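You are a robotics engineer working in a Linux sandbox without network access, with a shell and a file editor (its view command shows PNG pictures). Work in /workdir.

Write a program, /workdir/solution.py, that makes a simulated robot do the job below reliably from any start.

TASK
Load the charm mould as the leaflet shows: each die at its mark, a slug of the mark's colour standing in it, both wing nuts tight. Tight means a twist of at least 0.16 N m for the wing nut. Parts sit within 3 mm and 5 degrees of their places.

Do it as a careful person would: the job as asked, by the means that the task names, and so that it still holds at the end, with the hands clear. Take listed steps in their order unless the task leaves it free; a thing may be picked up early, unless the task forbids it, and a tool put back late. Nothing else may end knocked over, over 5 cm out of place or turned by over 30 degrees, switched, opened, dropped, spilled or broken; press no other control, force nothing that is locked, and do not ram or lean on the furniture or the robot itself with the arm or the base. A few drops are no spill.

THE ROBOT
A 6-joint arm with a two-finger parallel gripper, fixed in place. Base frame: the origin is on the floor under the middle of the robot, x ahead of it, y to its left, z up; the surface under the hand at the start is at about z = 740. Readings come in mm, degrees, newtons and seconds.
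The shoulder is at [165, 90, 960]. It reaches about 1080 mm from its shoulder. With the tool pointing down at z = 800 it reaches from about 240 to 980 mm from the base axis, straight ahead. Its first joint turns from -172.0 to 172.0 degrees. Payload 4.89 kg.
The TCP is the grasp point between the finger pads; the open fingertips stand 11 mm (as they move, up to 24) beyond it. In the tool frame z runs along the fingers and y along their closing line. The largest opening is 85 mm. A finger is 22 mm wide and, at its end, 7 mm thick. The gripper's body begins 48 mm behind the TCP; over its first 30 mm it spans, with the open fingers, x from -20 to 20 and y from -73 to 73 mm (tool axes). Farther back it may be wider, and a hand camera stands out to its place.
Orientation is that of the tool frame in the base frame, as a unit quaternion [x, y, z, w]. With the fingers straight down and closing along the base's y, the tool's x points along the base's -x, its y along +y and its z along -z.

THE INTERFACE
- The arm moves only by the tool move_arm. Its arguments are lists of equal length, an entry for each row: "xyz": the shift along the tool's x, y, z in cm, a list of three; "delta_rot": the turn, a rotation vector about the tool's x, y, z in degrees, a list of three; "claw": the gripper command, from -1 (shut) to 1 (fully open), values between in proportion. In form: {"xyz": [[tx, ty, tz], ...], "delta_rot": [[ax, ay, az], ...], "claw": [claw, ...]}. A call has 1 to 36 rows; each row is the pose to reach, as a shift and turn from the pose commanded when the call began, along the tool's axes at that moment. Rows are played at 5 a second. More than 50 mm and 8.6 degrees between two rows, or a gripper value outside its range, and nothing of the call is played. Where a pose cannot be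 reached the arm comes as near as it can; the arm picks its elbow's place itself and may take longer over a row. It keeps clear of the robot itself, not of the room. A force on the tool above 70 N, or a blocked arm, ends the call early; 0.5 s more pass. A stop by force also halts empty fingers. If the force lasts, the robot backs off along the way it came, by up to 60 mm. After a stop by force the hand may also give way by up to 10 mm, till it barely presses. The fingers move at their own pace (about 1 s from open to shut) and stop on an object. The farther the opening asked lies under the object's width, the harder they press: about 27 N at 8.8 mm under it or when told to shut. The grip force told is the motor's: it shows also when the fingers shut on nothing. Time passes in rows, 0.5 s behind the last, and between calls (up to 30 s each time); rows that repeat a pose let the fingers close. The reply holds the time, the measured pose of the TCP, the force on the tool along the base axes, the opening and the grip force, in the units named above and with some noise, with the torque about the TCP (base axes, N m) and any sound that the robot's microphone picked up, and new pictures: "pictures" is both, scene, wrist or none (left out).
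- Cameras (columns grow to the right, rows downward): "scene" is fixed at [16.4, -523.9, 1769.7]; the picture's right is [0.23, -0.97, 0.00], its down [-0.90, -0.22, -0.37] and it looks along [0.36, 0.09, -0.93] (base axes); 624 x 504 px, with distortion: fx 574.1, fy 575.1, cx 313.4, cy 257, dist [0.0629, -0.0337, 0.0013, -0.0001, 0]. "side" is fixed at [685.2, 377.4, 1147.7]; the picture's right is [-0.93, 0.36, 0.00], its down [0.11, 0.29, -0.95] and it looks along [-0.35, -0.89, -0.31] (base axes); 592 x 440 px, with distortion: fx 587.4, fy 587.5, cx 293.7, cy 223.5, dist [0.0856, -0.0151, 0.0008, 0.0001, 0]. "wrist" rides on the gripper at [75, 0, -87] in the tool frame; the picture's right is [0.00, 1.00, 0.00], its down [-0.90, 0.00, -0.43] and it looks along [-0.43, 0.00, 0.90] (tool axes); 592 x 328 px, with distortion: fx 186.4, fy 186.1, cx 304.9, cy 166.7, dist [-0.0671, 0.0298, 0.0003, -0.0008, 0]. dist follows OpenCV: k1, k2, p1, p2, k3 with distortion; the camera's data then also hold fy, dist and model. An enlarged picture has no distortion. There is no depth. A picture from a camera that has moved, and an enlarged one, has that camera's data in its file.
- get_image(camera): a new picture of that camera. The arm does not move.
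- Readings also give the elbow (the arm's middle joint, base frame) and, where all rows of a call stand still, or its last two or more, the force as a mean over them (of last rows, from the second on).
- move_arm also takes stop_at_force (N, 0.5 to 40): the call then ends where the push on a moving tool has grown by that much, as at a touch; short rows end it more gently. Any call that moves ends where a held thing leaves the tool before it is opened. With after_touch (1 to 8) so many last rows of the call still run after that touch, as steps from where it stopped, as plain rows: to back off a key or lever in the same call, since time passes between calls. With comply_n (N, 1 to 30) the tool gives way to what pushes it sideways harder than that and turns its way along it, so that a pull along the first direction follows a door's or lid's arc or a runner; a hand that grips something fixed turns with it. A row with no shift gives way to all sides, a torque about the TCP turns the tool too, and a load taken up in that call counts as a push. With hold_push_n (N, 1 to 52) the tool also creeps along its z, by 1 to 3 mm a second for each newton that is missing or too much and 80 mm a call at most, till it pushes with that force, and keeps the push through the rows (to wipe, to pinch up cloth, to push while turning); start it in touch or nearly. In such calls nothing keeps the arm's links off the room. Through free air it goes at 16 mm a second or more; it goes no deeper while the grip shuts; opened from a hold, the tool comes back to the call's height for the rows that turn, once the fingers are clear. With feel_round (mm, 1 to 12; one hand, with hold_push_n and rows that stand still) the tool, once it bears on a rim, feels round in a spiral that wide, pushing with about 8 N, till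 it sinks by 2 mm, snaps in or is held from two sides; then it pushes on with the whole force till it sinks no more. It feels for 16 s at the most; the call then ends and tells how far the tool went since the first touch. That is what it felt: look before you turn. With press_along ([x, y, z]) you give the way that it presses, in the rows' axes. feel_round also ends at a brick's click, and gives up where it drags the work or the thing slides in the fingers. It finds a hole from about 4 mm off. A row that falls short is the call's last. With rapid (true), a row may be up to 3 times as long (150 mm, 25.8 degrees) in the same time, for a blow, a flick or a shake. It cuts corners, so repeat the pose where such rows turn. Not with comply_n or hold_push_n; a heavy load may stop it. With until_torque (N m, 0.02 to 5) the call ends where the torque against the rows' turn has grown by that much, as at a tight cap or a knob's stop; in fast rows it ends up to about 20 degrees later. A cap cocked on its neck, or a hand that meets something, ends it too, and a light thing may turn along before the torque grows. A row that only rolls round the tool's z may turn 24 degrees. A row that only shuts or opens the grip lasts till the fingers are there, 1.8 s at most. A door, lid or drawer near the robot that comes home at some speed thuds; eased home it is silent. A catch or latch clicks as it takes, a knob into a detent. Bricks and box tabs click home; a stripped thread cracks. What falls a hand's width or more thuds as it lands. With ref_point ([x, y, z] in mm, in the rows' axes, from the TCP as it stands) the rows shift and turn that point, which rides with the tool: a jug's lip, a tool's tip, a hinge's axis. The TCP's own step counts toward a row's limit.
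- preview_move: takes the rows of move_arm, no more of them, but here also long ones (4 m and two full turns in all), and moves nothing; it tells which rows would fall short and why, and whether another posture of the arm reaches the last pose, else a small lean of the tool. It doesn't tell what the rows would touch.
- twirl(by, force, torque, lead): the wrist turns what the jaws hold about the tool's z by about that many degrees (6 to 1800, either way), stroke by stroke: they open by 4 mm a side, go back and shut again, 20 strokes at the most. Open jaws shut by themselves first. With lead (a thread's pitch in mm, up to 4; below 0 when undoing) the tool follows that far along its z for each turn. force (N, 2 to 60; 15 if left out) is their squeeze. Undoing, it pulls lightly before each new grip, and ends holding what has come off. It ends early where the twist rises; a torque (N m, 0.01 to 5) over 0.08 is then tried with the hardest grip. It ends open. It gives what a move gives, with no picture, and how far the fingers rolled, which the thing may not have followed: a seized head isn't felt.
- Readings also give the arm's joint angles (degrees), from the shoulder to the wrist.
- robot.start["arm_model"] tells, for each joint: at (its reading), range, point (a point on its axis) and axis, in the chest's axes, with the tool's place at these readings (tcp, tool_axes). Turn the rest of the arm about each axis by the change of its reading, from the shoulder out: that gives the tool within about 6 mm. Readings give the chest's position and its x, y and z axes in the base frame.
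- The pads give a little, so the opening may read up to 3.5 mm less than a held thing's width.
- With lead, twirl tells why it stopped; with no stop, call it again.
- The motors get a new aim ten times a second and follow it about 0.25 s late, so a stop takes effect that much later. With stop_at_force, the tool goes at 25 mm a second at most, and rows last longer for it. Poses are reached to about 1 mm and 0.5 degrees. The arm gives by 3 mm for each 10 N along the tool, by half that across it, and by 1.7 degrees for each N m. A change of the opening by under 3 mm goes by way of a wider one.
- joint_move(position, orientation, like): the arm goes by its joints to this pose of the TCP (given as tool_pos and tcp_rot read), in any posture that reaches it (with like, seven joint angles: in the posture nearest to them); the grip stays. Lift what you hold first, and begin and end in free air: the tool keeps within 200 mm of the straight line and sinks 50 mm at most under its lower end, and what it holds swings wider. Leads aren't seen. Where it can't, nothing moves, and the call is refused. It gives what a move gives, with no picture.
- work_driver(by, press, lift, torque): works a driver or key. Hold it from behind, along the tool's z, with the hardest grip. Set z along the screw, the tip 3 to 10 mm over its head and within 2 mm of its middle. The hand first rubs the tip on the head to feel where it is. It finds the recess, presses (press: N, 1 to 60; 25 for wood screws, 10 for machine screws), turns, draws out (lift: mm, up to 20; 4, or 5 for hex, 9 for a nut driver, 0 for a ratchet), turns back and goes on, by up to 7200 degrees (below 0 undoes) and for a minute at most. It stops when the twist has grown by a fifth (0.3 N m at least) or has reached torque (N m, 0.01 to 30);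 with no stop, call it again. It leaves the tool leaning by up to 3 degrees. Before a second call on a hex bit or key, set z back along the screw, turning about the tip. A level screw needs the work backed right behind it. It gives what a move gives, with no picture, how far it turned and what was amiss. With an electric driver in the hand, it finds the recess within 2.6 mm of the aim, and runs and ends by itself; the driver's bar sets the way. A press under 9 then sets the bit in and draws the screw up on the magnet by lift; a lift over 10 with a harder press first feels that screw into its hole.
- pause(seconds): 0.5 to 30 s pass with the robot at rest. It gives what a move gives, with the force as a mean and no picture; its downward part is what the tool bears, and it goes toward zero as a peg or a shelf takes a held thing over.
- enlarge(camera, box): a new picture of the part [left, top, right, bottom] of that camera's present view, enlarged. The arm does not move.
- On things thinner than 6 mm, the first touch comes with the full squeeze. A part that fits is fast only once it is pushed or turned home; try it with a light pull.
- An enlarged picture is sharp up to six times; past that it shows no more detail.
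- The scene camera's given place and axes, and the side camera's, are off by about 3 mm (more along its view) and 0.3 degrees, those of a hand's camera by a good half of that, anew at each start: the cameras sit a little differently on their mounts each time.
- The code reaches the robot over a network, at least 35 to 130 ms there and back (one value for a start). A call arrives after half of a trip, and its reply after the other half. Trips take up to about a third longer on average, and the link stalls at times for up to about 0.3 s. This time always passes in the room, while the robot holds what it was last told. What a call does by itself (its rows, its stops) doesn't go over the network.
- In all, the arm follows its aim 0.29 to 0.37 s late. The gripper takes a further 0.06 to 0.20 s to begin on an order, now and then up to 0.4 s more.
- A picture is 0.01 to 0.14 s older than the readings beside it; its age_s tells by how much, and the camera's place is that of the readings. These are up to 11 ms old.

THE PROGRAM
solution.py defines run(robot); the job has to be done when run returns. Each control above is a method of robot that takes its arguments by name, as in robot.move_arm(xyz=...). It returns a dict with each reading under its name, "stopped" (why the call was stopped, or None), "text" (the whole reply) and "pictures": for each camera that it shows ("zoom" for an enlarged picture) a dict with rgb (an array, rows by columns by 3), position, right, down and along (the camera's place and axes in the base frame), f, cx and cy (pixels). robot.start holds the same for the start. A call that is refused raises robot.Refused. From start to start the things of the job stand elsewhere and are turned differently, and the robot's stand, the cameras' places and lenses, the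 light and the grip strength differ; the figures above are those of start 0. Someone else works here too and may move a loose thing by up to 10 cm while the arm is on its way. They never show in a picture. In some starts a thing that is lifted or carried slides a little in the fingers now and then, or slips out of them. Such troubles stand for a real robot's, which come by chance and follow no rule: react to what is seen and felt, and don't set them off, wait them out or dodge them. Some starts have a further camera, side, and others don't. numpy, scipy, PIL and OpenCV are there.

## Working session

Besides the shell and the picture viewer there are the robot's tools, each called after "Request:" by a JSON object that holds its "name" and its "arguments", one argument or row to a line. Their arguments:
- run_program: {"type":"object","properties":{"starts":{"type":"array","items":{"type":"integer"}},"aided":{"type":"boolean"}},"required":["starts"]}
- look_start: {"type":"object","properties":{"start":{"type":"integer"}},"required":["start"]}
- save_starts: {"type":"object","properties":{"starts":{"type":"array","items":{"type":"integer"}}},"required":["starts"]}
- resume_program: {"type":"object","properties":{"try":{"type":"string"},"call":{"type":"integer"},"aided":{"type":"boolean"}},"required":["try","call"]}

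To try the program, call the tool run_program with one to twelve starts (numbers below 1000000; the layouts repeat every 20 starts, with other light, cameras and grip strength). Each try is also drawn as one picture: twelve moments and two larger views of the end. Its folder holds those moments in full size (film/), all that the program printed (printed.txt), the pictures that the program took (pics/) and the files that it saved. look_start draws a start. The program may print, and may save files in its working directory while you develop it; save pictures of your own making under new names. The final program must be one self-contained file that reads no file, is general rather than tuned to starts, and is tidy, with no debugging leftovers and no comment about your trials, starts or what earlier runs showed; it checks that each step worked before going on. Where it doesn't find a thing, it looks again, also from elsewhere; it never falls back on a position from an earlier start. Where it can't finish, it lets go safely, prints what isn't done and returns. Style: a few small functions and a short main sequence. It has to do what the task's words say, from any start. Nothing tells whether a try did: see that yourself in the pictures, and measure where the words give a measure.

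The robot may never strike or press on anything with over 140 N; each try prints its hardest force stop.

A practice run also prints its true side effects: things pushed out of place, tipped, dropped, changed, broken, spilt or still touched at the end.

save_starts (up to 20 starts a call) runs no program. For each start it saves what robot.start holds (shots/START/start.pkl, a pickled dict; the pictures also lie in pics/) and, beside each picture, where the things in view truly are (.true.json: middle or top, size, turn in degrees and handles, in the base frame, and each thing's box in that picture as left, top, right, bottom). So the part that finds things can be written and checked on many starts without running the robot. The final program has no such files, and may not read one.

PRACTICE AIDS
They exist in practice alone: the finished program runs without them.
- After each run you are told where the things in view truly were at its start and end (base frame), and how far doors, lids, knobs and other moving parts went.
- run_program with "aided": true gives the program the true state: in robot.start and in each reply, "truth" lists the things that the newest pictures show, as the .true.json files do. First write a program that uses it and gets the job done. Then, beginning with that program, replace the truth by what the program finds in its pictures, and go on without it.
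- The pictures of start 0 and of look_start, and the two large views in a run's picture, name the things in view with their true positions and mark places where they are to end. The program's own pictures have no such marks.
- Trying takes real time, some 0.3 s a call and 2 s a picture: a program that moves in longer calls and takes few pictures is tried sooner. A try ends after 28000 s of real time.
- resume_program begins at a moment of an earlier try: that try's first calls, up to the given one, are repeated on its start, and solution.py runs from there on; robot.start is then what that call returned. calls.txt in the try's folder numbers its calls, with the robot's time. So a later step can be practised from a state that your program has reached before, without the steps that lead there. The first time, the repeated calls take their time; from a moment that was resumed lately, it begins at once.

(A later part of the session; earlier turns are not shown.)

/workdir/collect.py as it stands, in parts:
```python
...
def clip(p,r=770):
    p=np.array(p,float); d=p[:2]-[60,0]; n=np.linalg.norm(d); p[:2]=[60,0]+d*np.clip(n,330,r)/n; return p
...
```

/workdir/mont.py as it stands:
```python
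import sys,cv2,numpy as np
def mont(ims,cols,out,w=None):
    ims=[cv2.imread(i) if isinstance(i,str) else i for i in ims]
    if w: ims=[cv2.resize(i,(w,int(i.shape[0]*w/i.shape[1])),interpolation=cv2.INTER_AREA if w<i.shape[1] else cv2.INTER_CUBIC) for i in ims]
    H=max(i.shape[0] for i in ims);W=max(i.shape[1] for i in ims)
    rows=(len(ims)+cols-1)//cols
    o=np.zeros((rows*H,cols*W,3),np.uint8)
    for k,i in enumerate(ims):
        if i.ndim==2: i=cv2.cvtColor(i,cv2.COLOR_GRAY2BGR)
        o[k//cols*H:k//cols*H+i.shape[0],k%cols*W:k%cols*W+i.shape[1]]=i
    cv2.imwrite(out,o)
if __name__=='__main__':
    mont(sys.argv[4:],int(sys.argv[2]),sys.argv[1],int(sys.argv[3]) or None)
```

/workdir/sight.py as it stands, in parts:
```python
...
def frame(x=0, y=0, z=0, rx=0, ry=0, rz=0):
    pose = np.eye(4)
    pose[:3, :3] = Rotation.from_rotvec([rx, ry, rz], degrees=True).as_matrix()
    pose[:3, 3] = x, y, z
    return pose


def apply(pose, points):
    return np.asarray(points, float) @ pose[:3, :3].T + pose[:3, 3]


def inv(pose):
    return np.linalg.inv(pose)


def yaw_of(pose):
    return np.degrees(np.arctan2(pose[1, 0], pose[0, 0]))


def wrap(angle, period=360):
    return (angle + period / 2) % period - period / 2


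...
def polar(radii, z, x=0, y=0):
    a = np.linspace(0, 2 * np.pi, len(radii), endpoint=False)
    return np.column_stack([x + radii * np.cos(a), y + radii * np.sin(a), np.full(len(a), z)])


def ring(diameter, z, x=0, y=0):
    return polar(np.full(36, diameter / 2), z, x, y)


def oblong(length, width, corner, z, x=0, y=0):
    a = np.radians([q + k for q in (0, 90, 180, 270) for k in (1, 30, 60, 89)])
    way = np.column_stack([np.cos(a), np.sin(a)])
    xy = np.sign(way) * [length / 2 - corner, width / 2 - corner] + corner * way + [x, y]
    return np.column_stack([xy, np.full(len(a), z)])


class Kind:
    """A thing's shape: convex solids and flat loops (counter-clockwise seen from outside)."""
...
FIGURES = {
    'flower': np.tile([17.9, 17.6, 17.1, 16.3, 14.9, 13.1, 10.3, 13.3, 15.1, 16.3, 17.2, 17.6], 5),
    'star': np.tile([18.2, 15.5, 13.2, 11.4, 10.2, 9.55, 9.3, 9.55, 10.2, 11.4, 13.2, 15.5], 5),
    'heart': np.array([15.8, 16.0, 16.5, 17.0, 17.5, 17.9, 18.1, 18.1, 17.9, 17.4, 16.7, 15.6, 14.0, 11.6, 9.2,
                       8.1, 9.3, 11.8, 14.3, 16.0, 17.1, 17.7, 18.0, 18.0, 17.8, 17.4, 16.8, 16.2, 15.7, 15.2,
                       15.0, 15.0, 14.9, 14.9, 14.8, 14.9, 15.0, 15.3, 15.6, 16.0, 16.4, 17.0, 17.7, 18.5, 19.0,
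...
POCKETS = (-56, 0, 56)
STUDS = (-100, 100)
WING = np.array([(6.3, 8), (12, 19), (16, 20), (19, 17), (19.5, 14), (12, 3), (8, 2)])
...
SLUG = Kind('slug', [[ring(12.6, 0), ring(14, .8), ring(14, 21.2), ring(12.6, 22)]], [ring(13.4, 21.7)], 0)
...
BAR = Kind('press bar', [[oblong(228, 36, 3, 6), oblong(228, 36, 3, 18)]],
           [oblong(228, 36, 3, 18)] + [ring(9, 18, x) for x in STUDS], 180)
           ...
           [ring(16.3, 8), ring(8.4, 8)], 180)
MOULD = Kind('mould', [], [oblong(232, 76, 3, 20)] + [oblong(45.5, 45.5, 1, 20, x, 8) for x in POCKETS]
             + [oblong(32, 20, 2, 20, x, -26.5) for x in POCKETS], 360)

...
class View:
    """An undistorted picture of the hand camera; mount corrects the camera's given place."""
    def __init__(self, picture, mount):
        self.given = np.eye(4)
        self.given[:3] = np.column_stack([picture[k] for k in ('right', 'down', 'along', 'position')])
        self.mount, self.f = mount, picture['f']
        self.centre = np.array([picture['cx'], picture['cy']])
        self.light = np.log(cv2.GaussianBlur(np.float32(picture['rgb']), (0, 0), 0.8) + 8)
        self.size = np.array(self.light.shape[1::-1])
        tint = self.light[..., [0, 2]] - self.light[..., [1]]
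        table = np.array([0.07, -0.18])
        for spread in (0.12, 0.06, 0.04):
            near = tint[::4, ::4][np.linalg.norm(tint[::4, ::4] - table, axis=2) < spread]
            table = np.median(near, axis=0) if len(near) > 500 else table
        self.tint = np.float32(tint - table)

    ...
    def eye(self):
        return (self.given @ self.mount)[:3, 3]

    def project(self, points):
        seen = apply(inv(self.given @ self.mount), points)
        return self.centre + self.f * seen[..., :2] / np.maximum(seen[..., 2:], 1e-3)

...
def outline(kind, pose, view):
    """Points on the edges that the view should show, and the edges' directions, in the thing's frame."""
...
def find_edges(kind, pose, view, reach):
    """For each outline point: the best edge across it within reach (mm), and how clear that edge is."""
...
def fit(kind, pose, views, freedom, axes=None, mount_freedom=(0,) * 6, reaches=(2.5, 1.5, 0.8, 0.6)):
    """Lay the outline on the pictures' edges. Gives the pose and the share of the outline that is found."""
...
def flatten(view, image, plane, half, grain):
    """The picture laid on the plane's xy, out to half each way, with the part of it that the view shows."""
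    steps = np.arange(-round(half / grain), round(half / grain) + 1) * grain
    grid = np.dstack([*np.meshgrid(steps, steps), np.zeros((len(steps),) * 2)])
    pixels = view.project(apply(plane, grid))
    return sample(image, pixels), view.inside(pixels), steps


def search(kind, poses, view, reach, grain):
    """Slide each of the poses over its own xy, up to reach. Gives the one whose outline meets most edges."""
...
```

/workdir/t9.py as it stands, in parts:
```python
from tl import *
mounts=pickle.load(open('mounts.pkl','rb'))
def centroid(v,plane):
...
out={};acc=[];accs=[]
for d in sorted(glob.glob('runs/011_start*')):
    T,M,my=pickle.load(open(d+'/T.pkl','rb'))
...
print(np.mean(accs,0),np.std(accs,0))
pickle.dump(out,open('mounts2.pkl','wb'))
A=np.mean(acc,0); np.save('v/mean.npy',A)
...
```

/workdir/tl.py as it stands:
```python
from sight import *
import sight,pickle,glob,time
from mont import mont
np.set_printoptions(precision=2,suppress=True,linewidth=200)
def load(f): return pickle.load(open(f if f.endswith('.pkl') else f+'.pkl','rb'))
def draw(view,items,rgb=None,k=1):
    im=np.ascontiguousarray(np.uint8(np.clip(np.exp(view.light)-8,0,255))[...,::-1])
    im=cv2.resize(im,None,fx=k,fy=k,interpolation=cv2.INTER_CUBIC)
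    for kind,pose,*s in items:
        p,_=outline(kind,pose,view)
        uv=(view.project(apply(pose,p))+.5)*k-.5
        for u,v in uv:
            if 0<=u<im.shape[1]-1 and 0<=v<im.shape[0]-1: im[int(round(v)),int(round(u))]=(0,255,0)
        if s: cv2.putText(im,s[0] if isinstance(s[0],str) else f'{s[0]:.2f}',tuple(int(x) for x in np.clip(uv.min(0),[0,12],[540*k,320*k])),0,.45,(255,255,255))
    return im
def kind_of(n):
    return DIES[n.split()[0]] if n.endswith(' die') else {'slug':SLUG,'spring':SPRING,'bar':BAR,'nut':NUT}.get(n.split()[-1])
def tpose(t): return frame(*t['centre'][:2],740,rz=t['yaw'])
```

```bash
cd /workdir; python3 - <<'E'
import re
s=open('sight.py').read()
s=s.replace("np.array([picture['cx'], picture['cy']])","np.array([picture['cx'], picture['cy']]) - 0.5")
open('sight.py','w').write(s)
E
cat > t11.py <<'E'
from tl import *
exec(open('t9.py').read().split('out={}')[0].split('\n',1)[1].replace('mounts.pkl','mounts2.pkl'))
out={};acc=[];MP={}
marks=np.array([(x,-26.85,20) for x in POCKETS])
for d in sorted(glob.glob('runs/011_start*')):
    T,M,my=pickle.load(open(d+'/T.pkl','rb'))
    P=frame(*M,rz=my)
    V=[View(load(d+f'/c{k}'),mounts[d]) for k in range(5)]
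    obs=[(v,j,centroid(v,P@frame(x,-26.5,20))) for v in V for j,x in enumerate(POCKETS)]
    obs=[o for o in obs if o[2]]
    def res(x):
        r=[]; Q=apply(P@frame(*x[6:9],rz=x[9]),marks)
        for v,j,(uv,a) in obs:
            v.mount=frame(*x[:6]); r+=list((v.project(Q[j])-uv)/v.f*230)
        return np.r_[r,x[:3]/2*.07,x[3:6]/.2*.07,x[8]*.07/2]
    s=least_squares(res,np.zeros(10))
    print(d,my,s.x,round(s.fun.std(),3),np.sqrt(np.diag(np.linalg.inv(s.jac.T@s.jac)))*.09); res(s.x)
    out[d]=frame(*s.x[:6]); MP[d]=F=P@frame(*s.x[6:9],rz=s.x[9])
    acc.append([np.exp(flatten(v,v.light,F@frame(z=20),125,.1)[0][800:1700]).astype(np.float16) for v in V])
pickle.dump(out,open('mounts3.pkl','wb')); pickle.dump(MP,open('moulds3.pkl','wb'))
A=np.mean(np.float32(acc),0)
y=np.arange(900)*.1-45; x=np.arange(2501)*.1-125
def peaks(p,c):
    g=cv2.GaussianBlur(np.float32(np.gradient(np.log(p)))[None],(0,0),1.5)[0]
    return [(round(c[i],1),round(float(g[i])*100,1)) for i in range(2,len(g)-2) if abs(g[i])>.006 and abs(g[i])>=abs(g[i-1]) and abs(g[i])>abs(g[i+1])]
for k in range(5):
    print(k,'y',peaks(A[k][:,1350:1390,2].mean(1),y))
    print(k,'y stud',peaks(A[k][:,2240:2260,2].mean(1),y),peaks(A[k][:,240:260,2].mean(1),y))
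    print(k,'x',peaks(A[k][400:450,:,2].mean(0),x))
E
python3 t11.py | sed 's/np.float64//g'; grep -i -E "die|mould base|spring|bar" runs/007_start4/printed.txt | tail -12; python3 -c "
from tl import *
for t in load('runs/007_start4/all')['truth']: print(t['name'],t['centre'],t['yaw'],t['size'])"
```

```text
runs/011_start21 -135.0 [-0.78  0.41  2.05 -0.17 -0.06  0.05  0.64 -1.08 -0.06  0.06] 0.051 [0.51 0.47 0.18 0.1  0.13 0.21 0.09 0.03 0.13 0.23]
runs/011_start22 -90.0 [ 1.14  0.09 -2.07  0.12 -0.25  0.02  0.37  0.13 -0.17 -0.03] 0.056 [0.53 0.48 0.19 0.1  0.13 0.21 0.09 0.03 0.13 0.23]
runs/011_start25 -90.0 [ 1.88 -1.99  3.07 -0.08 -0.09 -0.06 -1.05 -0.09  0.27  0.07] 0.051 [0.52 0.45 0.18 0.1  0.13 0.21 0.09 0.03 0.12 0.23]
runs/011_start26 -135.0 [-0.05 -0.74 -0.91  0.07 -0.16 -0.05  0.55 -0.08  0.01 -0.12] 0.055 [0.53 0.47 0.19 0.1  0.13 0.21 0.09 0.03 0.13 0.24]
runs/011_start27 -90.0 [-0.47  0.17  0.61  0.06 -0.04  0.21  0.14  0.52  0.11 -0.35] 0.06 [0.52 0.47 0.18 0.1  0.13 0.21 0.09 0.03 0.13 0.23]
runs/011_start29 -135.0 [ 0.6   1.41 -1.84  0.38 -0.24  0.15  0.    0.94  0.14 -0.29] 0.094 [0.5  0.47 0.19 0.1  0.12 0.21 0.09 0.03 0.13 0.23]
runs/011_start32 -90.0 [-1.38 -2.51  2.01 -0.3   0.25 -0.23 -0.29 -0.64  0.15  0.34] 0.108 [0.49 0.46 0.18 0.1  0.12 0.21 0.09 0.03 0.12 0.23]
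runs/011_start34 -135.0 [-0.22 -1.45 -2.55  0.09  0.19  0.09  0.36 -0.4   0.06 -0.07] 0.097 [0.52 0.47 0.19 0.1  0.13 0.22 0.09 0.03 0.13 0.24]
runs/011_start36 -135.0 [ 0.14 -1.13 -1.09 -0.06 -0.05 -0.1  -0.11  0.89 -0.17  0.05] 0.07 [0.51 0.46 0.19 0.1  0.12 0.21 0.09 0.03 0.13 0.24]
runs/011_start37 -90.0 [-1.38 -0.87  1.58 -0.    0.08  0.11 -0.34 -0.9   0.15 -0.27] 0.063 [0.52 0.46 0.18 0.1  0.13 0.21 0.09 0.03 0.13 0.23]
0 y [((-43.0), -3.4), ((-41.7), 1.5), ((-39.9), 1.4), ((-38.0), 4.8), ((-36.7), 3.2), ((-17.1), -2.2), ((-15.9), -3.9), ((-14.8), 4.3), ((25.5), -8.8), ((27.7), 5.8), ((28.9), 5.9), ((30.5), -1.7), ((37.1), -2.3)]
0 y stud [((-41.7), -5.1), ((-40.7), 1.4), ((-39.4), 1.5), ((-37.8), 6.3), ((3.4), -6.6), ((5.1), 1.0), ((13.1), 1.9), ((36.9), -1.7)] [((-41.8), -5.2), ((-40.2), 4.2), ((-39.3), -1.3), ((-38.1), 8.0), ((-36.6), -0.9), ((3.3), -6.7), ((4.9), 0.8), ((12.5), 2.1), ((36.8), -1.2), ((38.2), -0.6)]
0 x [((-115.1), 3.3), ((-78.6), -4.7), ((-77.2), -5.4), ((-75.9), 8.0), ((-74.2), 1.0), ((-34.6), -5.7), ((-33.4), 5.8), ((-22.8), -5.6), ((-21.1), 5.1), ((-19.5), 0.9), ((20.7), -5.0), ((22.3), 5.5), ((33.1), -5.3), ((34.2), 4.1), ((75.5), -6.8), ((76.7), 5.1), ((78.1), 4.2), ((114.7), -2.6)]
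1 y [((-38.2), -0.9), ((-37.1), 6.3), ((-15.5), -8.6), ((-13.9), 9.2), ((28.3), -7.9), ((29.5), 7.3), ((37.7), -8.4), ((38.8), 3.2), ((40.0), 1.1)]
1 y stud [((-38.4), -1.7), ((-37.3), 7.7), ((3.4), -6.8), ((9.7), -0.8), ((11.1), 5.4), ((38.1), -7.7), ((39.1), 5.0), ((44.3), 0.8)] [((-38.7), -2.3), ((-37.4), 7.8), ((3.3), -9.8), ((9.4), -1.0), ((10.7), 10.1), ((37.7), -11.6), ((38.7), 7.0)]
1 x [((-116.1), -0.8), ((-115.1), 7.2), ((-78.5), -7.9), ((-77.3), -4.9), ((-76.1), 11.8), ((-74.4), 1.1), ((-34.5), -8.8), ((-33.3), 8.4), ((-22.7), -8.6), ((-21.3), 8.9), ((-19.6), 0.8), ((21.0), -8.9), ((22.4), 8.9), ((33.0), -7.5), ((34.2), 7.4), ((75.8), -9.5), ((78.0), 7.8), ((79.3), -1.4), ((114.7), -4.5)]
2 y [((-37.0), 3.5), ((-15.9), -2.8), ((-14.2), 1.9), ((27.3), -4.0), ((29.3), 4.3), ((37.3), -2.5)]
2 y stud [((-39.4), -1.2), ((-37.5), 4.3), ((3.7), -3.5), ((10.9), 3.3), ((36.7), -1.2)] [((-39.5), -1.1), ((-37.8), 8.4), ((3.4), -7.7), ((5.0), 0.6), ((15.7), 1.8), ((37.6), -5.6)]
2 x [((-79.0), -6.2), ((-77.7), 5.4), ((-35.7), -5.6), ((-34.1), 5.8), ((-23.2), -3.3), ((-21.7), 2.6), ((15.5), -0.6), ((18.9), -4.9), ((21.2), 5.5), ((23.8), -0.7), ((32.5), -1.7), ((34.3), 1.1), ((73.6), -3.9), ((76.7), 5.2), ((79.8), -1.2), ((113.9), -0.7)]
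3 y [((-37.1), 3.2), ((-15.8), -3.9), ((-14.3), 3.8), ((27.5), -5.5), ((29.3), 5.2), ((37.4), -3.5)]
3 y stud [((-39.2), -1.6), ((-37.5), 7.9), ((3.5), -7.3), ((5.3), 0.8), ((14.2), 1.9), ((18.5), 1.1), ((37.5), -5.4)] [((-39.4), -1.3), ((-37.6), 3.5), ((3.5), -3.6), ((10.9), 3.1), ((36.7), -0.9)]
3 x [((-114.2), 1.0), ((-80.2), 1.2), ((-77.0), -5.3), ((-74.1), 4.7), ((-34.4), -1.5), ((-32.8), 1.9), ((-21.6), -5.6), ((-19.3), 6.0), ((-16.0), 0.6), ((21.6), -3.3), ((23.0), 3.2), ((33.6), -5.5), ((35.7), 5.6), ((38.5), 0.8), ((77.4), -5.3), ((78.7), 5.8)]
4 y [((-44.6), 0.7), ((-44.1), 0.7), ((-41.1), 1.6), ((-40.3), -0.6), ((-38.0), 7.2), ((-36.5), 1.9), ((-17.0), -3.7), ((-15.0), 1.9), ((23.9), -6.2), ((27.3), 6.3), ((30.3), -3.0), ((36.3), -0.7)]
4 y stud [((-43.8), -5.7), ((-41.8), 1.9), ((-40.5), -1.3), ((-38.3), 6.0), ((3.4), -5.2), ((5.3), 0.9), ((14.9), 0.9), ((36.2), -0.7), ((37.5), 1.0)] [((-43.9), -6.3), ((-42.1), 6.4), ((-40.8), -5.8), ((-38.4), 8.7), ((-36.9), -2.7), ((3.1), -5.2), ((5.1), 0.7), ((14.4), 0.8)]
4 x [((-116.6), 0.7), ((-114.9), 2.1), ((-78.5), -3.5), ((-77.0), -5.1), ((-75.7), 6.2), ((-34.6), -3.7), ((-33.4), 4.6), ((-22.6), -4.4), ((-20.9), 3.7), ((20.7), -3.7), ((22.4), 4.3), ((33.2), -4.4), ((34.4), 2.9), ((75.5), -5.2), ((76.8), 4.5), ((78.3), 3.1), ((114.7), -2.0)]
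spring_0 above t 291.0 p [610.5  -4.2 882.8] err [-0.5  0.8  0.6] [-0.46 -0.34  0.23] F [0.5, -0.2, 0.2] T [-0.02, 0.04, 0.03] gap 18.3 33.9 j6 -14.6 stop None
spring_0 contact t 292.9 p [611.1  -4.4 869.8] err [ 0.1  0.6 40.6] [-0.34 -0.11  0.11] F [-0.5, 0.4, 0.2] T [0.0, -0.09, 0.0] gap 18.3 33.4 j6 -14.5 stop stopped in row 6: the force on the tool changed by as much as was asked; the commanded pose now lies on the row's line, as far along as the tool got
spring_0 open t 296.0 p [611.3  -4.6 870. ] err [ 0.3  0.4 40.8] [-0.34  0.23  0.11] F [0.3, -0.1, -0.4] T [-0.01, -0.01, 0.01] gap 29.5 0.0 j6 -14.5 stop None
('die spring', [610.0, -5.0, 822.0], -162.0, 0, [810.0, 835.0])
spring_1 down t 316.6 p [ 523.  -181.9  774.4] err [0.   0.1  0.23] [ 0.    0.16 -0.16] F [-0.4, 0.0, -0.2] T [-0.01, 0.01, -0.02] gap 35.6 0.0 j6 53.2 stop None
spring_1 grip t 318.1 p [ 523.4 -182.   773.8] err [ 0.4   0.   -0.37] [ 0.    0.16 -0.16] F [0.2, 0.2, 0.1] T [0.01, -0.03, -0.01] gap 18.3 33.7 j6 53.2 stop None
spring_1 up t 320.2 p [ 522.9 -182.   901.6] err [-0.1  0.   1.6] [ 0.    0.16 -0.  ] F [-0.2, -0.5, -0.3] T [-0.01, -0.04, 0.01] gap 18.3 34.0 j6 53.2 stop None
('die spring', [523.0, -182.0, 881.0], 21.0, 0, [868.0, 893.0])
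spring_1 above t 330.0 p [ 611.5 -204.4  881.9] err [ 0.5  0.6 -0.3] [ 0.23 -0.11  0.  ] F [0.1, -0.5, -0.3] T [-0.05, 0.01, 0.01] gap 18.3 34.4 j6 -33.6 stop None
spring_1 contact t 333.7 p [ 610.7 -205.3  843.2] err [-0.3 -0.3 14. ] [-0.11  0.34  0.  ] F [0.2, -0.7, 1.4] T [0.01, -0.01, 0.01] gap 18.3 33.9 j6 -33.5 stop stopped in row 15: the force on the tool changed by as much as was asked; the commanded pose now lies on the row's line, as far along as the tool got
spring_1 open t 336.1 p [ 610.7 -205.3  843.2] err [-0.3 -0.3 14. ] [-0.11  0.34  0.  ] F [0.3, 0.8, -0.4] T [0.01, 0.01, 0.02] gap 29.7 0.1 j6 -33.5 stop None
('die spring', [610.0, -205.0, 822.0], 112.0, 0, [810.0, 835.0])
flower die [610.0, -49.0, 765.0] -90.0 [42.0, 42.0, 22.0]
plastic slug [612.0, -49.0, 781.0] -11.0 [14.0, 14.0, 22.0]
star die [610.0, -105.0, 765.0] -90.0 [42.0, 42.0, 22.0]
plastic slug [611.0, -106.0, 781.0] 23.0 [14.0, 14.0, 22.0]
heart die [611.0, -161.0, 765.0] -90.0 [42.0, 42.0, 22.0]
plastic slug [612.0, -162.0, 781.0] -102.0 [14.0, 14.0, 22.0]
press bar [611.0, -105.0, 801.0] -90.0 [228.0, 36.0, 18.0]
die spring [610.0, -5.0, 822.0] -162.0 [20.0, 20.0, 25.0]
die spring [610.0, -205.0, 822.0] 112.0 [20.0, 20.0, 25.0]
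wing nut [743.0, -316.0, 750.0] -129.0 [39.0, 17.0, 20.0]
wing nut [718.0, -411.0, 750.0] 39.0 [39.0, 17.0, 20.0]
mould base [604.0, -105.0, 792.0] -90.0 [232.0, 76.0, 104.0]
leaflet [933.0, -96.0, 873.0] -91.0 [420.0, 193.0, 265.0]
flower centre [580.0, 250.0, 746.0] -90.0 [18.0, 18.0, 13.0]
ladybird [650.0, 250.0, 746.0] -60.0 [21.0, 21.0, 13.0]
tall stem [800.0, 203.0, 818.0] -90.0 [12.0, 12.0, 144.0]
```

```bash
cd /workdir
sed -i 's/20, x, 8) for/20, x, 7) for/; s/20, x, -26.5) for/20, x, -27) for/' sight.py
cat > t12.py <<'E'
from tl import *
mounts=pickle.load(open('mounts3.pkl','rb')); MP=pickle.load(open('moulds3.pkl','rb'))
ims={};E={}
for d in sorted(glob.glob('runs/011_start*')):
    T,M,my=pickle.load(open(d+'/T.pkl','rb')); row=[]
    for f in sorted(glob.glob(d+'/p*.pkl')):
        t=T[int(f.split('/p')[-1][:-4])]; v=View(load(f),mounts[d]); k=kind_of(t['name']) or SLUG
        P0=tpose(t); G=frame(3,-2)@P0
        t0=time.time()
        P=search(k,[G@frame(rz=a) for a in (np.arange(2,k.period,5) if k.period else [0])],v,8,.5 if k is not BAR else 1.5)
        P,s=fit(k,P,[v],[3,3,0,0,0,5 if k.period else 0])
        P3,s3=fit(k,P,[v],[3,3,3,0,0,5 if k.period else 0])
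        e=np.r_[(P[:3,3]-P0[:3,3])[:2],wrap(yaw_of(P)-t['yaw'],k.period) if k.period else 0,s,P3[2,3]-740,time.time()-t0]
        E.setdefault(t['name'],[]).append(e)
        if kind_of(t['name']): row.append(e[:2])
        if t['name']!='press bar':
            u,w=v.project(apply(P,[0,0,10])).astype(int); im=draw(v,[(k,P)],k=2); h=int(60*v.f/np.linalg.norm(v.eye-P[:3,3]))
            ims.setdefault(t['name'],[]).append(cv2.resize(cv2.getRectSubPix(im,(2*h,2*h),(2*int(u),2*int(w))),(300,300),interpolation=cv2.INTER_AREA))
    print(d,np.mean(row,0),np.std(row,0),MP[d][:2,3]-M[:2])
for n,e in E.items(): e=np.array(e); print(n,len(e),'mean',e.mean(0),'sd',e.std(0),'score',np.sort(e[:,3])[[0,1,-2,-1]],'maxerr',np.abs(e[:,:3]).max(0))
mont(ims['wing nut'][:12]+ims['plastic slug'][:6]+ims['die spring'][:3]+ims['heart die'][:1]+ims['star die'][:1]+ims['flower die'][:1],6,'v/a.png')
E
python3 t12.py
```

```text
runs/011_start21 [-0.91  0.14] [0.4 0.3] [-1.21  0.31]
runs/011_start22 [ 0.29 -0.16] [0.32 0.35] [ 0.13 -0.37]
runs/011_start25 [-0.05  1.13] [0.29 0.3 ] [-0.09  1.05]
runs/011_start26 [-0.19  0.18] [0.41 0.28] [-0.45 -0.33]
runs/011_start27 [ 0.64 -0.21] [0.37 0.25] [ 0.52 -0.14]
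runs/011_start29 [ 0.94 -0.41] [0.29 0.45] [ 0.66 -0.66]
runs/011_start32 [-0.8  -0.07] [0.31 0.36] [-0.64  0.29]
runs/011_start34 [-0.06  0.13] [0.34 0.39] [-0.54  0.02]
runs/011_start36 [ 0.32 -0.53] [0.31 0.59] [ 0.7  -0.55]
runs/011_start37 [-0.75  0.6 ] [0.34 0.4 ] [-0.9   0.34]
flower die 10 mean [ 0.1   0.05  0.04  0.8  -1.45  0.46] sd [0.66 0.69 0.31 0.04 0.52 0.08] score [0.72 0.75 0.82 0.87] maxerr [1.14 1.51 0.63]
plastic slug 30 mean [-0.2   0.19  0.    0.84 -1.61  0.04] sd [0.64 0.53 0.   0.05 0.77 0.01] score [0.75 0.76 0.91 0.92] maxerr [1.32 1.5  0.  ]
wing nut 20 mean [ 0.09 -0.06  0.19  0.72 -0.33  0.26] sd [0.67 0.62 0.49 0.04 1.54 0.05] score [0.68 0.68 0.77 0.8 ] maxerr [1.19 1.16 1.38]
flower centre 10 mean [-4.06  0.91  0.    0.5   0.7   0.04] sd [0.86 1.24 0.   0.06 1.03 0.01] score [0.39 0.43 0.57 0.58] maxerr [5.37 3.64 0.  ]
ladybird 10 mean [-1.35 -1.1   0.    0.53  0.63  0.04] sd [1.26 3.33 0.   0.03 0.41 0.01] score [0.5  0.5  0.56 0.61] maxerr [3.32 4.41 0.  ]
star die 10 mean [-0.28  0.18 -0.02  0.83 -1.28  0.42] sd [0.69 0.55 0.28 0.02 0.46 0.04] score [0.79 0.82 0.86 0.86] maxerr [1.5  1.51 0.51]
heart die 10 mean [-0.03 -0.02  0.09  0.77 -1.62  0.42] sd [0.65 0.64 0.37 0.05 0.91 0.04] score [0.7  0.71 0.82 0.83] maxerr [1.12 0.97 0.93]
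press bar 10 mean [ 0.08  0.02 -0.02  0.82 -1.95  0.21] sd [0.63 0.68 0.36 0.02 0.35 0.01] score [0.78 0.79 0.84 0.85] maxerr [1.35 1.24 0.8 ]
die spring 20 mean [-0.05  0.09  0.    0.85 -1.54  0.04] sd [0.74 0.54 0.   0.02 0.52 0.01] score [0.82 0.82 0.88 0.89] maxerr [1.58 1.23 0.  ]
```

View /workdir/v/a.png

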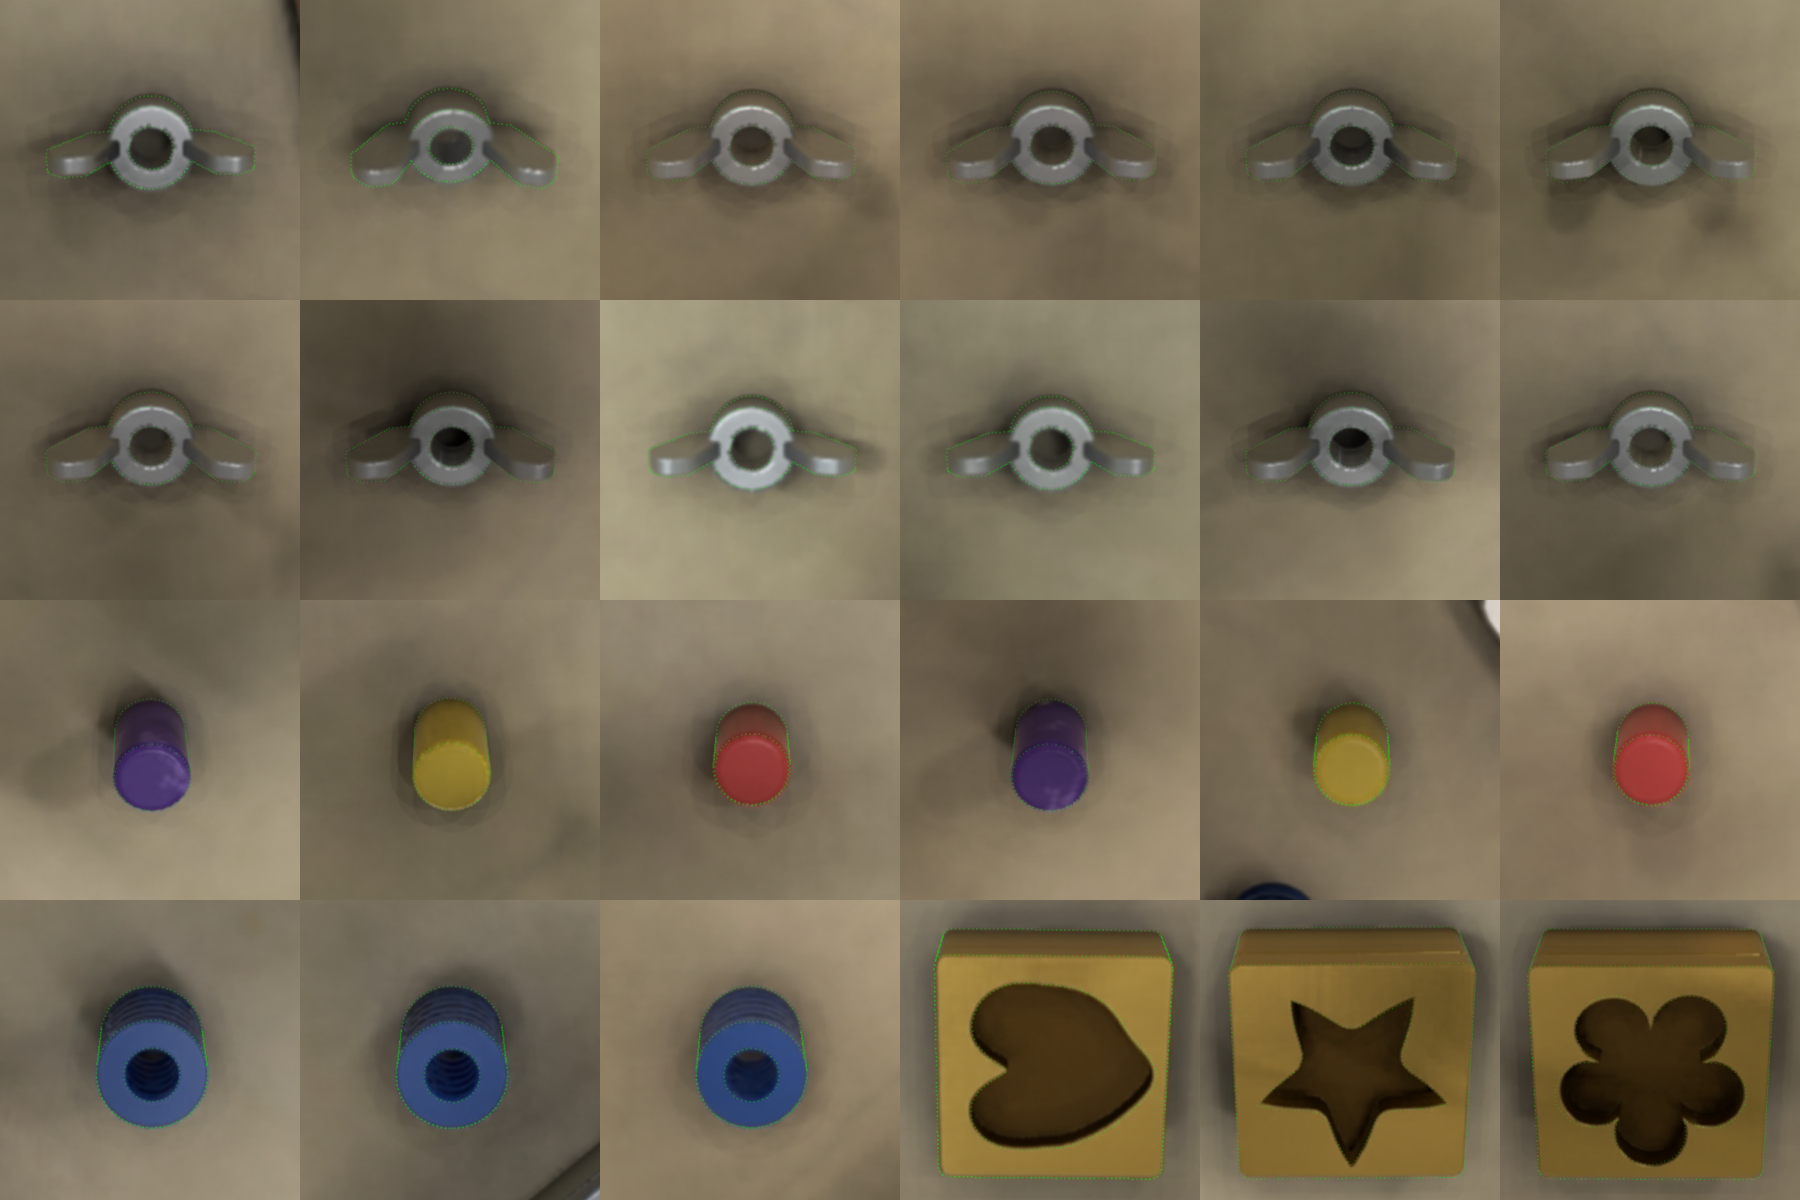

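```bash
cd /workdir; cat > t13.py <<'E'
from tl import *
mounts=pickle.load(open('mounts3.pkl','rb'))
D={}
for d in sorted(glob.glob('runs/011_start*')):
    T,M,my=pickle.load(open(d+'/T.pkl','rb'))
    for f in sorted(glob.glob(d+'/p*.pkl')):
        t=T[int(f.split('/p')[-1][:-4])]; k=kind_of(t['name'])
        if not k: continue
        v=View(load(f),mounts[d]); P,s=fit(k,tpose(t),[v],[3,3,0,0,0,5 if k.period else 0])
        D.setdefault(k.name,[]).append((v,P))
pickle.dump(D,open('closeups.pkl','wb'))
E
python3 t13.py; cat > t14.py <<'E'
from tl import *
D=pickle.load(open('closeups.pkl','rb'))
def tune(make,x0,name,sig=.7):
    x=np.array(x0,float); data=list(D[name])
    for it in range(3):
        k=make(x); H=np.eye(len(x))/sig**2; g=(x-x0)/sig**2; sc=[];zz=[]
        for n,(v,P) in enumerate(data):
            P,s=fit(k,P,[v],[3,3,0,0,0,5 if k.period else 0],reaches=(1,.7)); data[n]=(v,P); sc.append(s)
            zz.append(fit(k,P,[v],[3,3,3,0,0,5 if k.period else 0],reaches=(1,.7))[0][2,3]-740)
            pts,found,across,clear=find_edges(k,P,v,.9)
            at=v.project(apply(P,pts)); e=np.sum((at-found)*across,1); w=clear/(1+(e/.35)**2)
            J=[]
            for j in range(len(x)):
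                k2=make(x+.1*np.eye(len(x))[j]); p2,w2=outline(k2,P,v)
                a2=v.project(apply(P,p2)); t2=v.project(apply(P,p2+.1*w2))-a2; n2=t2[:,::-1]*[1,-1]; n2/=np.linalg.norm(n2,axis=1,keepdims=True)+1e-9
                i=np.argmin(np.linalg.norm(pts[:,None]-p2,axis=2),1); un=across/np.linalg.norm(across,axis=1,keepdims=True)
                c=np.sum(un*n2[i],1); J.append(np.where(np.abs(c)>.9,np.sum((a2[i]-at)*n2[i],1)*np.sign(c)*np.linalg.norm(across,axis=1),0)/.1)
            J=np.clip(np.array(J).T,-2,2)
            J2=np.column_stack([np.sum((v.project(apply(P@frame(*q),pts))-at)*across,1) for q in ([1,0],[0,1])])
            J=J-J2@np.linalg.solve(J2.T*w@J2,J2.T*w@J)
            H+=J.T*w@J; g+=J.T*w@e
        print(name,x,round(np.mean(sc),3),'z',round(np.mean(zz),2),round(np.std(zz),2))
        x=x-np.linalg.solve(H,g)
    print(name,x)
if __name__=='__main__':
  tune(lambda x:Kind('s',[[ring(x[0],0),ring(x[1],.8),ring(x[1],21.2),ring(x[0],22)]],[ring(x[2],21.7)],0),[12.6,14,13.4],'slug')
  tune(lambda x:Kind('s',[[ring(x[0],0),ring(x[1],25)]],[ring(x[1],25),ring(x[2],25)],0),[20,20,10],'spring')
  tune(lambda x:Kind('s',[[oblong(x[0],x[1],3,x[3]),oblong(x[0],x[1],3,18)]],[oblong(x[0],x[1],3,18)]+[ring(x[2],18,q) for q in STUDS],180),[228,36,9,6],'press bar')
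  for n,r in FIGURES.items():
    tune(lambda x:Kind('s',[[oblong(x[0],x[0],x[2],0),oblong(x[1],x[1],x[2],22)]],[oblong(x[1],x[1],x[2],22),polar(r+x[3],22,x[4],x[5])],360),[42,42,2,0,0,0],n+' die')
  tune(lambda x:Kind('s',[[ring(x[0],0),ring(x[1],x[3])]]+[[np.insert((WING+x[5:].reshape(-1,2))*[s,1],1,y,axis=1) for y in(-x[4]/2,x[4]/2)] for s in(-1,1)],[ring(x[1],x[3]),ring(x[2],x[3])],180),[16.3,16.3,8.4,8,3.5]+[0]*14,'wing nut')
E
python3 t14.py
```

```text
slug [12.6 14.  13.4] 0.839 z -1.48 0.73
slug [12.6  13.81 13.48] 0.866 z -0.47 0.85
slug [12.6  13.76 13.53] 0.869 z -0.27 0.85
slug [12.6  13.75 13.54]
spring [20. 20. 10.] 0.852 z -1.51 0.49
spring [19.78 19.91  9.52] 0.907 z -0.38 0.57
spring [19.72 19.88  9.44] 0.911 z -0.06 0.6
spring [19.7  19.88  9.43]
press bar [228.  36.   9.   6.] 0.815 z -1.96 0.35
press bar [227.13  35.52   8.41   6.  ] 0.91 z -0.47 0.22
press bar [226.98  35.42   8.3    6.  ] 0.917 z -0.21 0.21
press bar [226.92  35.4    8.24   6.  ]
flower die [42. 42.  2.  0.  0.  0.] 0.797 z -1.4 0.49
flower die [41.63 41.78  1.81 -0.15  0.13  0.04] 0.861 z -0.46 0.41
flower die [41.57 41.7   1.75 -0.22  0.17  0.04] 0.868 z -0.18 0.39
flower die [41.57 41.68  1.75 -0.25  0.17  0.03]
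star die [42. 42.  2.  0.  0.  0.] 0.834 z -1.22 0.45
star die [41.61 41.78  1.76 -0.15  0.07  0.04] 0.898 z -0.33 0.31
star die [41.49 41.72  1.66 -0.18  0.09  0.06] 0.902 z -0.1 0.27
star die [41.46 41.71  1.65 -0.2   0.09  0.06]
heart die [42. 42.  2.  0.  0.  0.] 0.769 z -1.6 0.89
heart die [41.65 41.77  1.86 -0.29 -0.03  0.46] 0.906 z -0.54 0.62
heart die [41.54 41.69  1.75 -0.35 -0.06  0.58] 0.921 z -0.18 0.54
heart die [41.54 41.66  1.74 -0.35 -0.07  0.61]
wing nut [16.3 16.3  8.4  8.   3.5  0.   0.   0.   0.   0.   0.   0.   0.   0.   0.   0.   0.   0.   0. ] 0.725 z -0.35 1.32
wing nut [16.18 16.43  8.27  8.19  3.28 -0.35  0.18 -0.36 -0.33  0.36 -0.49 -0.25  0.22 -0.11 -0.86  0.15  0.15 -0.04  0.15] 0.783 z 0.01 1.18
wing nut [16.13 16.53  8.23  8.25  3.3  -0.39  0.2  -0.48 -0.53  0.45 -0.73 -0.4   0.25 -0.13 -1.08  0.27  0.39 -0.07  0.21] 0.797 z 0.03 1.2
wing nut [16.09 16.59  8.21  8.32  3.23 -0.38  0.21 -0.6  -0.54  0.46 -0.67 -0.47  0.39 -0.13 -1.17  0.33  0.39 -0.05  0.18]
```

```bash
cd /workdir; python3 - <<'E'
from tl import *
for s in (0,5,12):
    st=pickle.load(open(f'shots/{s}/start.pkl','rb'))
    T=np.eye(4);T[:3,:3]=Rotation.from_quat(st['tcp_rot']).as_matrix();T[:3,3]=st['tool_pos']
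    w=st['pictures']['wrist']; m=inv(T)@View(w,np.eye(4)).given
    print(s,m[:3,3],Rotation.from_matrix(m[:3,:3]).as_rotvec(degrees=True),w['f'],w['cx'],w['cy'],w['rgb'].shape,st['joint angles'],st['tcp_rot'])
print(st.keys()); print(st['arm_model']); print(st['chest position'])
for d in sorted(glob.glob('runs/011_start*'))[:4]:
    o=[]
    for f in sorted(glob.glob(d+'/[cps]*.pkl')):
        c=load(f); T=np.eye(4);T[:3,:3]=c['tR'];T[:3,3]=c['tp']; m=inv(T)@View(c,np.eye(4)).given
        o.append(np.r_[m[:3,3],Rotation.from_matrix(m[:3,:3]).as_rotvec(degrees=True)])
    print(np.mean(o,0),np.std(o,0))
A=[]
for s in range(20):
    st=pickle.load(open(f'shots/{s}/start.pkl','rb')); print(s,st['tool_pos'],st['tcp_rot'],st['joint angles'],st['finger_gap'])
E
```

```text
0 [ 75.7   0.5 -87.1] [-19.95 -20.1   88.42] 186.4 304.9 166.7 (328, 592, 3) [-49.3, 11.1, 0.0, 87.8, 98.9, 90.0, -49.3] [0.0, 1.0, 0.0, 0.0]
5 [ 75.13   0.3  -87.25] [-19.88 -19.9   88.32] 186.4 304.9 166.7 (328, 592, 3) [15.5, 5.6, 0.0, 91.9, 97.6, 90.0, 15.5] [0.0, 1.0, 0.0, 0.001]
12 [ 74.6   0.  -87.3] [-20.03 -20.02  88.42] 186.4 304.9 166.7 (328, 592, 3) [-14.6, 1.1, 0.0, 106.2, 107.3, 90.0, -14.6] [0.0, 1.0, 0.0, 0.0]
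dict_keys(['stopped', 'text', 't', 'tool_pos', 'tcp_rot', 'force', 'wrist_torque', 'finger_gap', 'grip_force', 'joint angles', 'elbow', 'chest position', 'chest axes', 'pictures', 'arm_model'])
{'at': [-14.62, 1.08, 0.0, 106.25, 107.32, 90.0, -14.59], 'range': [[-170.0, 170.0], [-95.0, 112.0], [0.0, 0.0], [2.0, 164.0], [-66.0, 273.0], [-170.0, 170.0], [-175.0, 175.0]], 'point': [[60.0, 0.0, 0.0], [94.8, 133.5, 0.0], [94.8, 133.5, 0.0], [69.5, 4.8, 424.9], [431.6, -89.7, 308.2], [463.7, 33.2, 308.2], [560.4, 8.0, 208.2]], 'axis': [[0.0, 0.0, 1.0], [0.2523, 0.9676, 0.0], [0.0, 0.0, 0.0], [0.2523, 0.9676, 0.0], [-0.2523, -0.9676, 0.0], [-0.9676, 0.2523, 0.0], [0.0, 0.0, -1.0]], 'slides': [False, False, False, False, False, False, False], 'tcp': [560.4, 8.0, 66.2], 'tool_axes': [[-1.0, 0.0005, 0.0], [0.0005, 1.0, 0.0], [0.0, 0.0, -1.0]]}
[0.1, 0.0, 959.9]
[ 75.36  -0.17 -87.2  -19.89 -19.95  88.41] [0.24 0.3  0.15 0.07 0.07 0.05]
[ 74.68  -0.08 -87.18 -19.95 -19.96  88.39] [0.29 0.37 0.15 0.05 0.05 0.04]
[ 75.07   0.37 -87.19 -20.07 -19.93  88.31] [0.4  0.3  0.13 0.06 0.09 0.04]
[ 75.47   0.09 -87.19 -19.97 -20.05  88.37] [0.22 0.38 0.17 0.06 0.06 0.05]
0 [532.9, -344.0, 1074.6] [0.0, 1.0, 0.0, 0.0] [-49.3, 11.1, 0.0, 87.8, 98.9, 90.0, -49.3] 85.1
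1 [576.6, 63.7, 988.9] [0.0, 1.0, 0.0, 0.0] [-7.9, 5.6, 0.0, 107.2, 112.8, 90.0, -7.8] 85.2
2 [630.0, 135.3, 999.6] [0.0, 1.0, 0.0, 0.0] [0.1, 13.8, 0.0, 95.8, 109.5, 90.0, 0.1] 85.3
3 [468.7, -68.9, 992.0] [-0.002, 1.0, -0.001, 0.0] [-28.5, -9.8, 0.0, 121.5, 111.8, 90.1, -28.6] 85.4
4 [532.3, -325.7, 1083.0] [0.0, 1.0, 0.0, 0.0] [-48.1, 9.5, 0.0, 88.5, 97.9, 90.0, -48.1] 85.1
5 [535.6, 271.1, 1089.8] [0.0, 1.0, 0.0, 0.001] [15.5, 5.6, 0.0, 91.9, 97.6, 90.0, 15.5] 85.1
6 [214.7, -573.7, 1025.9] [0.0, 1.0, 0.0, 0.0] [-88.0, 13.8, 0.0, 91.7, 105.5, 90.0, -88.0] 85.5
7 [554.5, 79.5, 1001.2] [0.0, 1.0, 0.0, 0.0] [-6.4, 2.3, 0.0, 108.8, 111.1, 90.0, -6.4] 85.0
8 [348.1, -293.2, 1063.3] [0.0, 1.0, 0.0, 0.0] [-64.5, -13.3, 0.0, 113.3, 100.0, 90.0, -64.5] 85.0
9 [534.5, -201.1, 997.9] [0.0, 1.0, 0.0, 0.0] [-38.0, 4.4, 0.0, 107.1, 111.6, 90.0, -38.0] 85.2
10 [424.3, -87.1, 1014.5] [0.0, 1.0, 0.0, 0.0] [-34.4, -17.4, 0.0, 123.5, 106.2, 90.0, -34.5] 85.2
11 [351.5, 347.9, 1085.8] [0.0, 1.0, 0.0, 0.0] [32.9, -7.4, 0.0, 105.2, 97.9, 90.0, 32.9] 85.1
12 [560.3, 7.9, 1026.1] [0.0, 1.0, 0.0, 0.0] [-14.6, 1.1, 0.0, 106.2, 107.3, 90.0, -14.6] 85.0
13 [557.7, 219.5, 1034.4] [0.0, 1.0, 0.0, 0.0] [9.5, 6.7, 0.0, 98.9, 105.6, 90.0, 9.5] 85.2
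14 [192.8, -422.6, 1065.3] [0.0, 1.0, 0.0, 0.0] [-90.1, -8.5, 0.0, 109.2, 100.7, 90.0, -90.1] 85.3
15 [62.4, -589.3, 1025.9] [0.001, 1.0, 0.0, 0.0] [-102.9, 13.1, 0.0, 92.6, 105.7, 90.0, -102.9] 85.3
16 [32.9, -612.4, 1047.9] [0.001, 1.0, 0.0, 0.0] [-105.1, 15.6, 0.0, 86.1, 101.7, 90.0, -105.1] 85.3
17 [560.0, 24.2, 1062.5] [0.0, 1.0, 0.0, 0.0] [-12.7, -0.2, 0.0, 102.0, 101.8, 90.0, -12.7] 85.3
18 [238.8, -368.1, 993.1] [0.0, 1.0, 0.0, 0.0] [-83.2, -10.6, 0.0, 121.9, 111.3, 90.0, -83.2] 85.1
19 [229.5, -535.9, 1070.4] [0.0, 1.0, 0.0, 0.0] [-86.2, 8.1, 0.0, 92.0, 100.1, 90.0, -86.2] 85.3
```

```bash
cd /workdir; python3 - <<'E'
from tl import *
MP=pickle.load(open('moulds3.pkl','rb'))
N=frame(75,0,-87.2)@frame(ry=-25.5)@frame(rz=90); print(Rotation.from_matrix(N[:3,:3]).as_rotvec(degrees=True))
for d in sorted(glob.glob('runs/011_start*')):
    T_,M,my=pickle.load(open(d+'/T.pkl','rb'))
    o=[];ps=[]
    for f in sorted(glob.glob(d+'/[cps]*.pkl')):
        c=load(f); T=np.eye(4);T[:3,:3]=c['tR'];T[:3,3]=c['tp']; m=View(c,np.eye(4)).given@inv(N)
        o.append(np.r_[m[:3,3]-T[:3,3],Rotation.from_matrix(m[:3,:3]@T[:3,:3].T).as_rotvec(degrees=True)])
        if '/c' in f: ps.append(o[-1][:3])
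    print(np.mean(o,0),np.std(o,0),'err',MP[d][:2,3]-M[:2],np.ravel(ps))
E
```

```text
[-20.   -20.    88.38]
[-0.65  0.24 -0.12  0.06  0.1  -0.03] [0.18 0.14 0.12 0.05 0.04 0.05] err [-1.21  0.31] [-0.69  0.11 -0.21 -0.82  0.31 -0.21 -0.69  0.16  0.04 -0.9   0.24 -0.01 -0.69  0.38 -0.18]
[ 0.38 -0.18 -0.1  -0.    0.07 -0.  ] [0.18 0.14 0.17 0.05 0.04 0.04] err [ 0.13 -0.37] [ 0.21 -0.26 -0.27  0.52  0.09 -0.44  0.56 -0.21 -0.2   0.31 -0.22 -0.29  0.36 -0.09 -0.14]
[-0.14  0.8   0.    0.1  -0.02  0.08] [0.12 0.14 0.13 0.05 0.04 0.03] err [-0.09  1.05] [-0.08  0.94 -0.11 -0.04  0.73  0.05 -0.14  0.81 -0.03 -0.2   0.59  0.2  -0.13  0.56  0.  ]
[-0.43  0.34  0.01 -0.06  0.02 -0.01] [0.14 0.15 0.17 0.05 0.05 0.05] err [-0.45 -0.33] [-0.4   0.12 -0.05 -0.28  0.12 -0.   -0.13  0.38  0.21 -0.54  0.32 -0.14 -0.45  0.44 -0.08]
[ 0.55 -0.15 -0.09 -0.04  0.01 -0.11] [0.16 0.15 0.13 0.05 0.05 0.05] err [ 0.52 -0.14] [ 0.49 -0.07 -0.13  0.6  -0.27 -0.21  0.5  -0.02  0.09  0.78 -0.09  0.16  0.35 -0.12  0.07]
[ 0.61 -0.14  0.02 -0.03 -0.05 -0.02] [0.13 0.14 0.15 0.05 0.05 0.04] err [ 0.66 -0.66] [ 0.51  0.02  0.29  0.87 -0.03  0.1   0.85 -0.04 -0.02  0.61 -0.25  0.06  0.76 -0.1  -0.23]
[-0.7   0.17 -0.05  0.1   0.02  0.1 ] [0.21 0.18 0.18 0.05 0.05 0.05] err [-0.64  0.29] [-0.5   0.29 -0.16 -0.99  0.27  0.01 -0.39  0.35 -0.24 -0.94 -0.42 -0.06 -1.19  0.16 -0.13]
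[-0.29  0.45  0.09 -0.05 -0.1   0.06] [0.19 0.14 0.16 0.04 0.04 0.05] err [-0.54  0.02] [-0.16  0.57  0.12 -0.37  0.6  -0.04 -0.3   0.35  0.07 -0.31  0.53  0.18 -0.52  0.61  0.06]
[ 0.45 -0.3   0.03 -0.1   0.03  0.07] [0.18 0.16 0.15 0.05 0.05 0.04] err [ 0.7  -0.55] [ 0.3  -0.33  0.06  0.32 -0.39 -0.12  0.56 -0.36  0.16  0.21 -0.63 -0.23  0.21 -0.09 -0.09]
[-0.73  0.37 -0.19  0.    0.06  0.02] [0.14 0.13 0.18 0.04 0.05 0.04] err [-0.9   0.34] [-0.71  0.36  0.03 -0.94  0.46 -0.5  -0.95  0.6   0.16 -0.6   0.37 -0.12 -0.8   0.44 -0.22]
```

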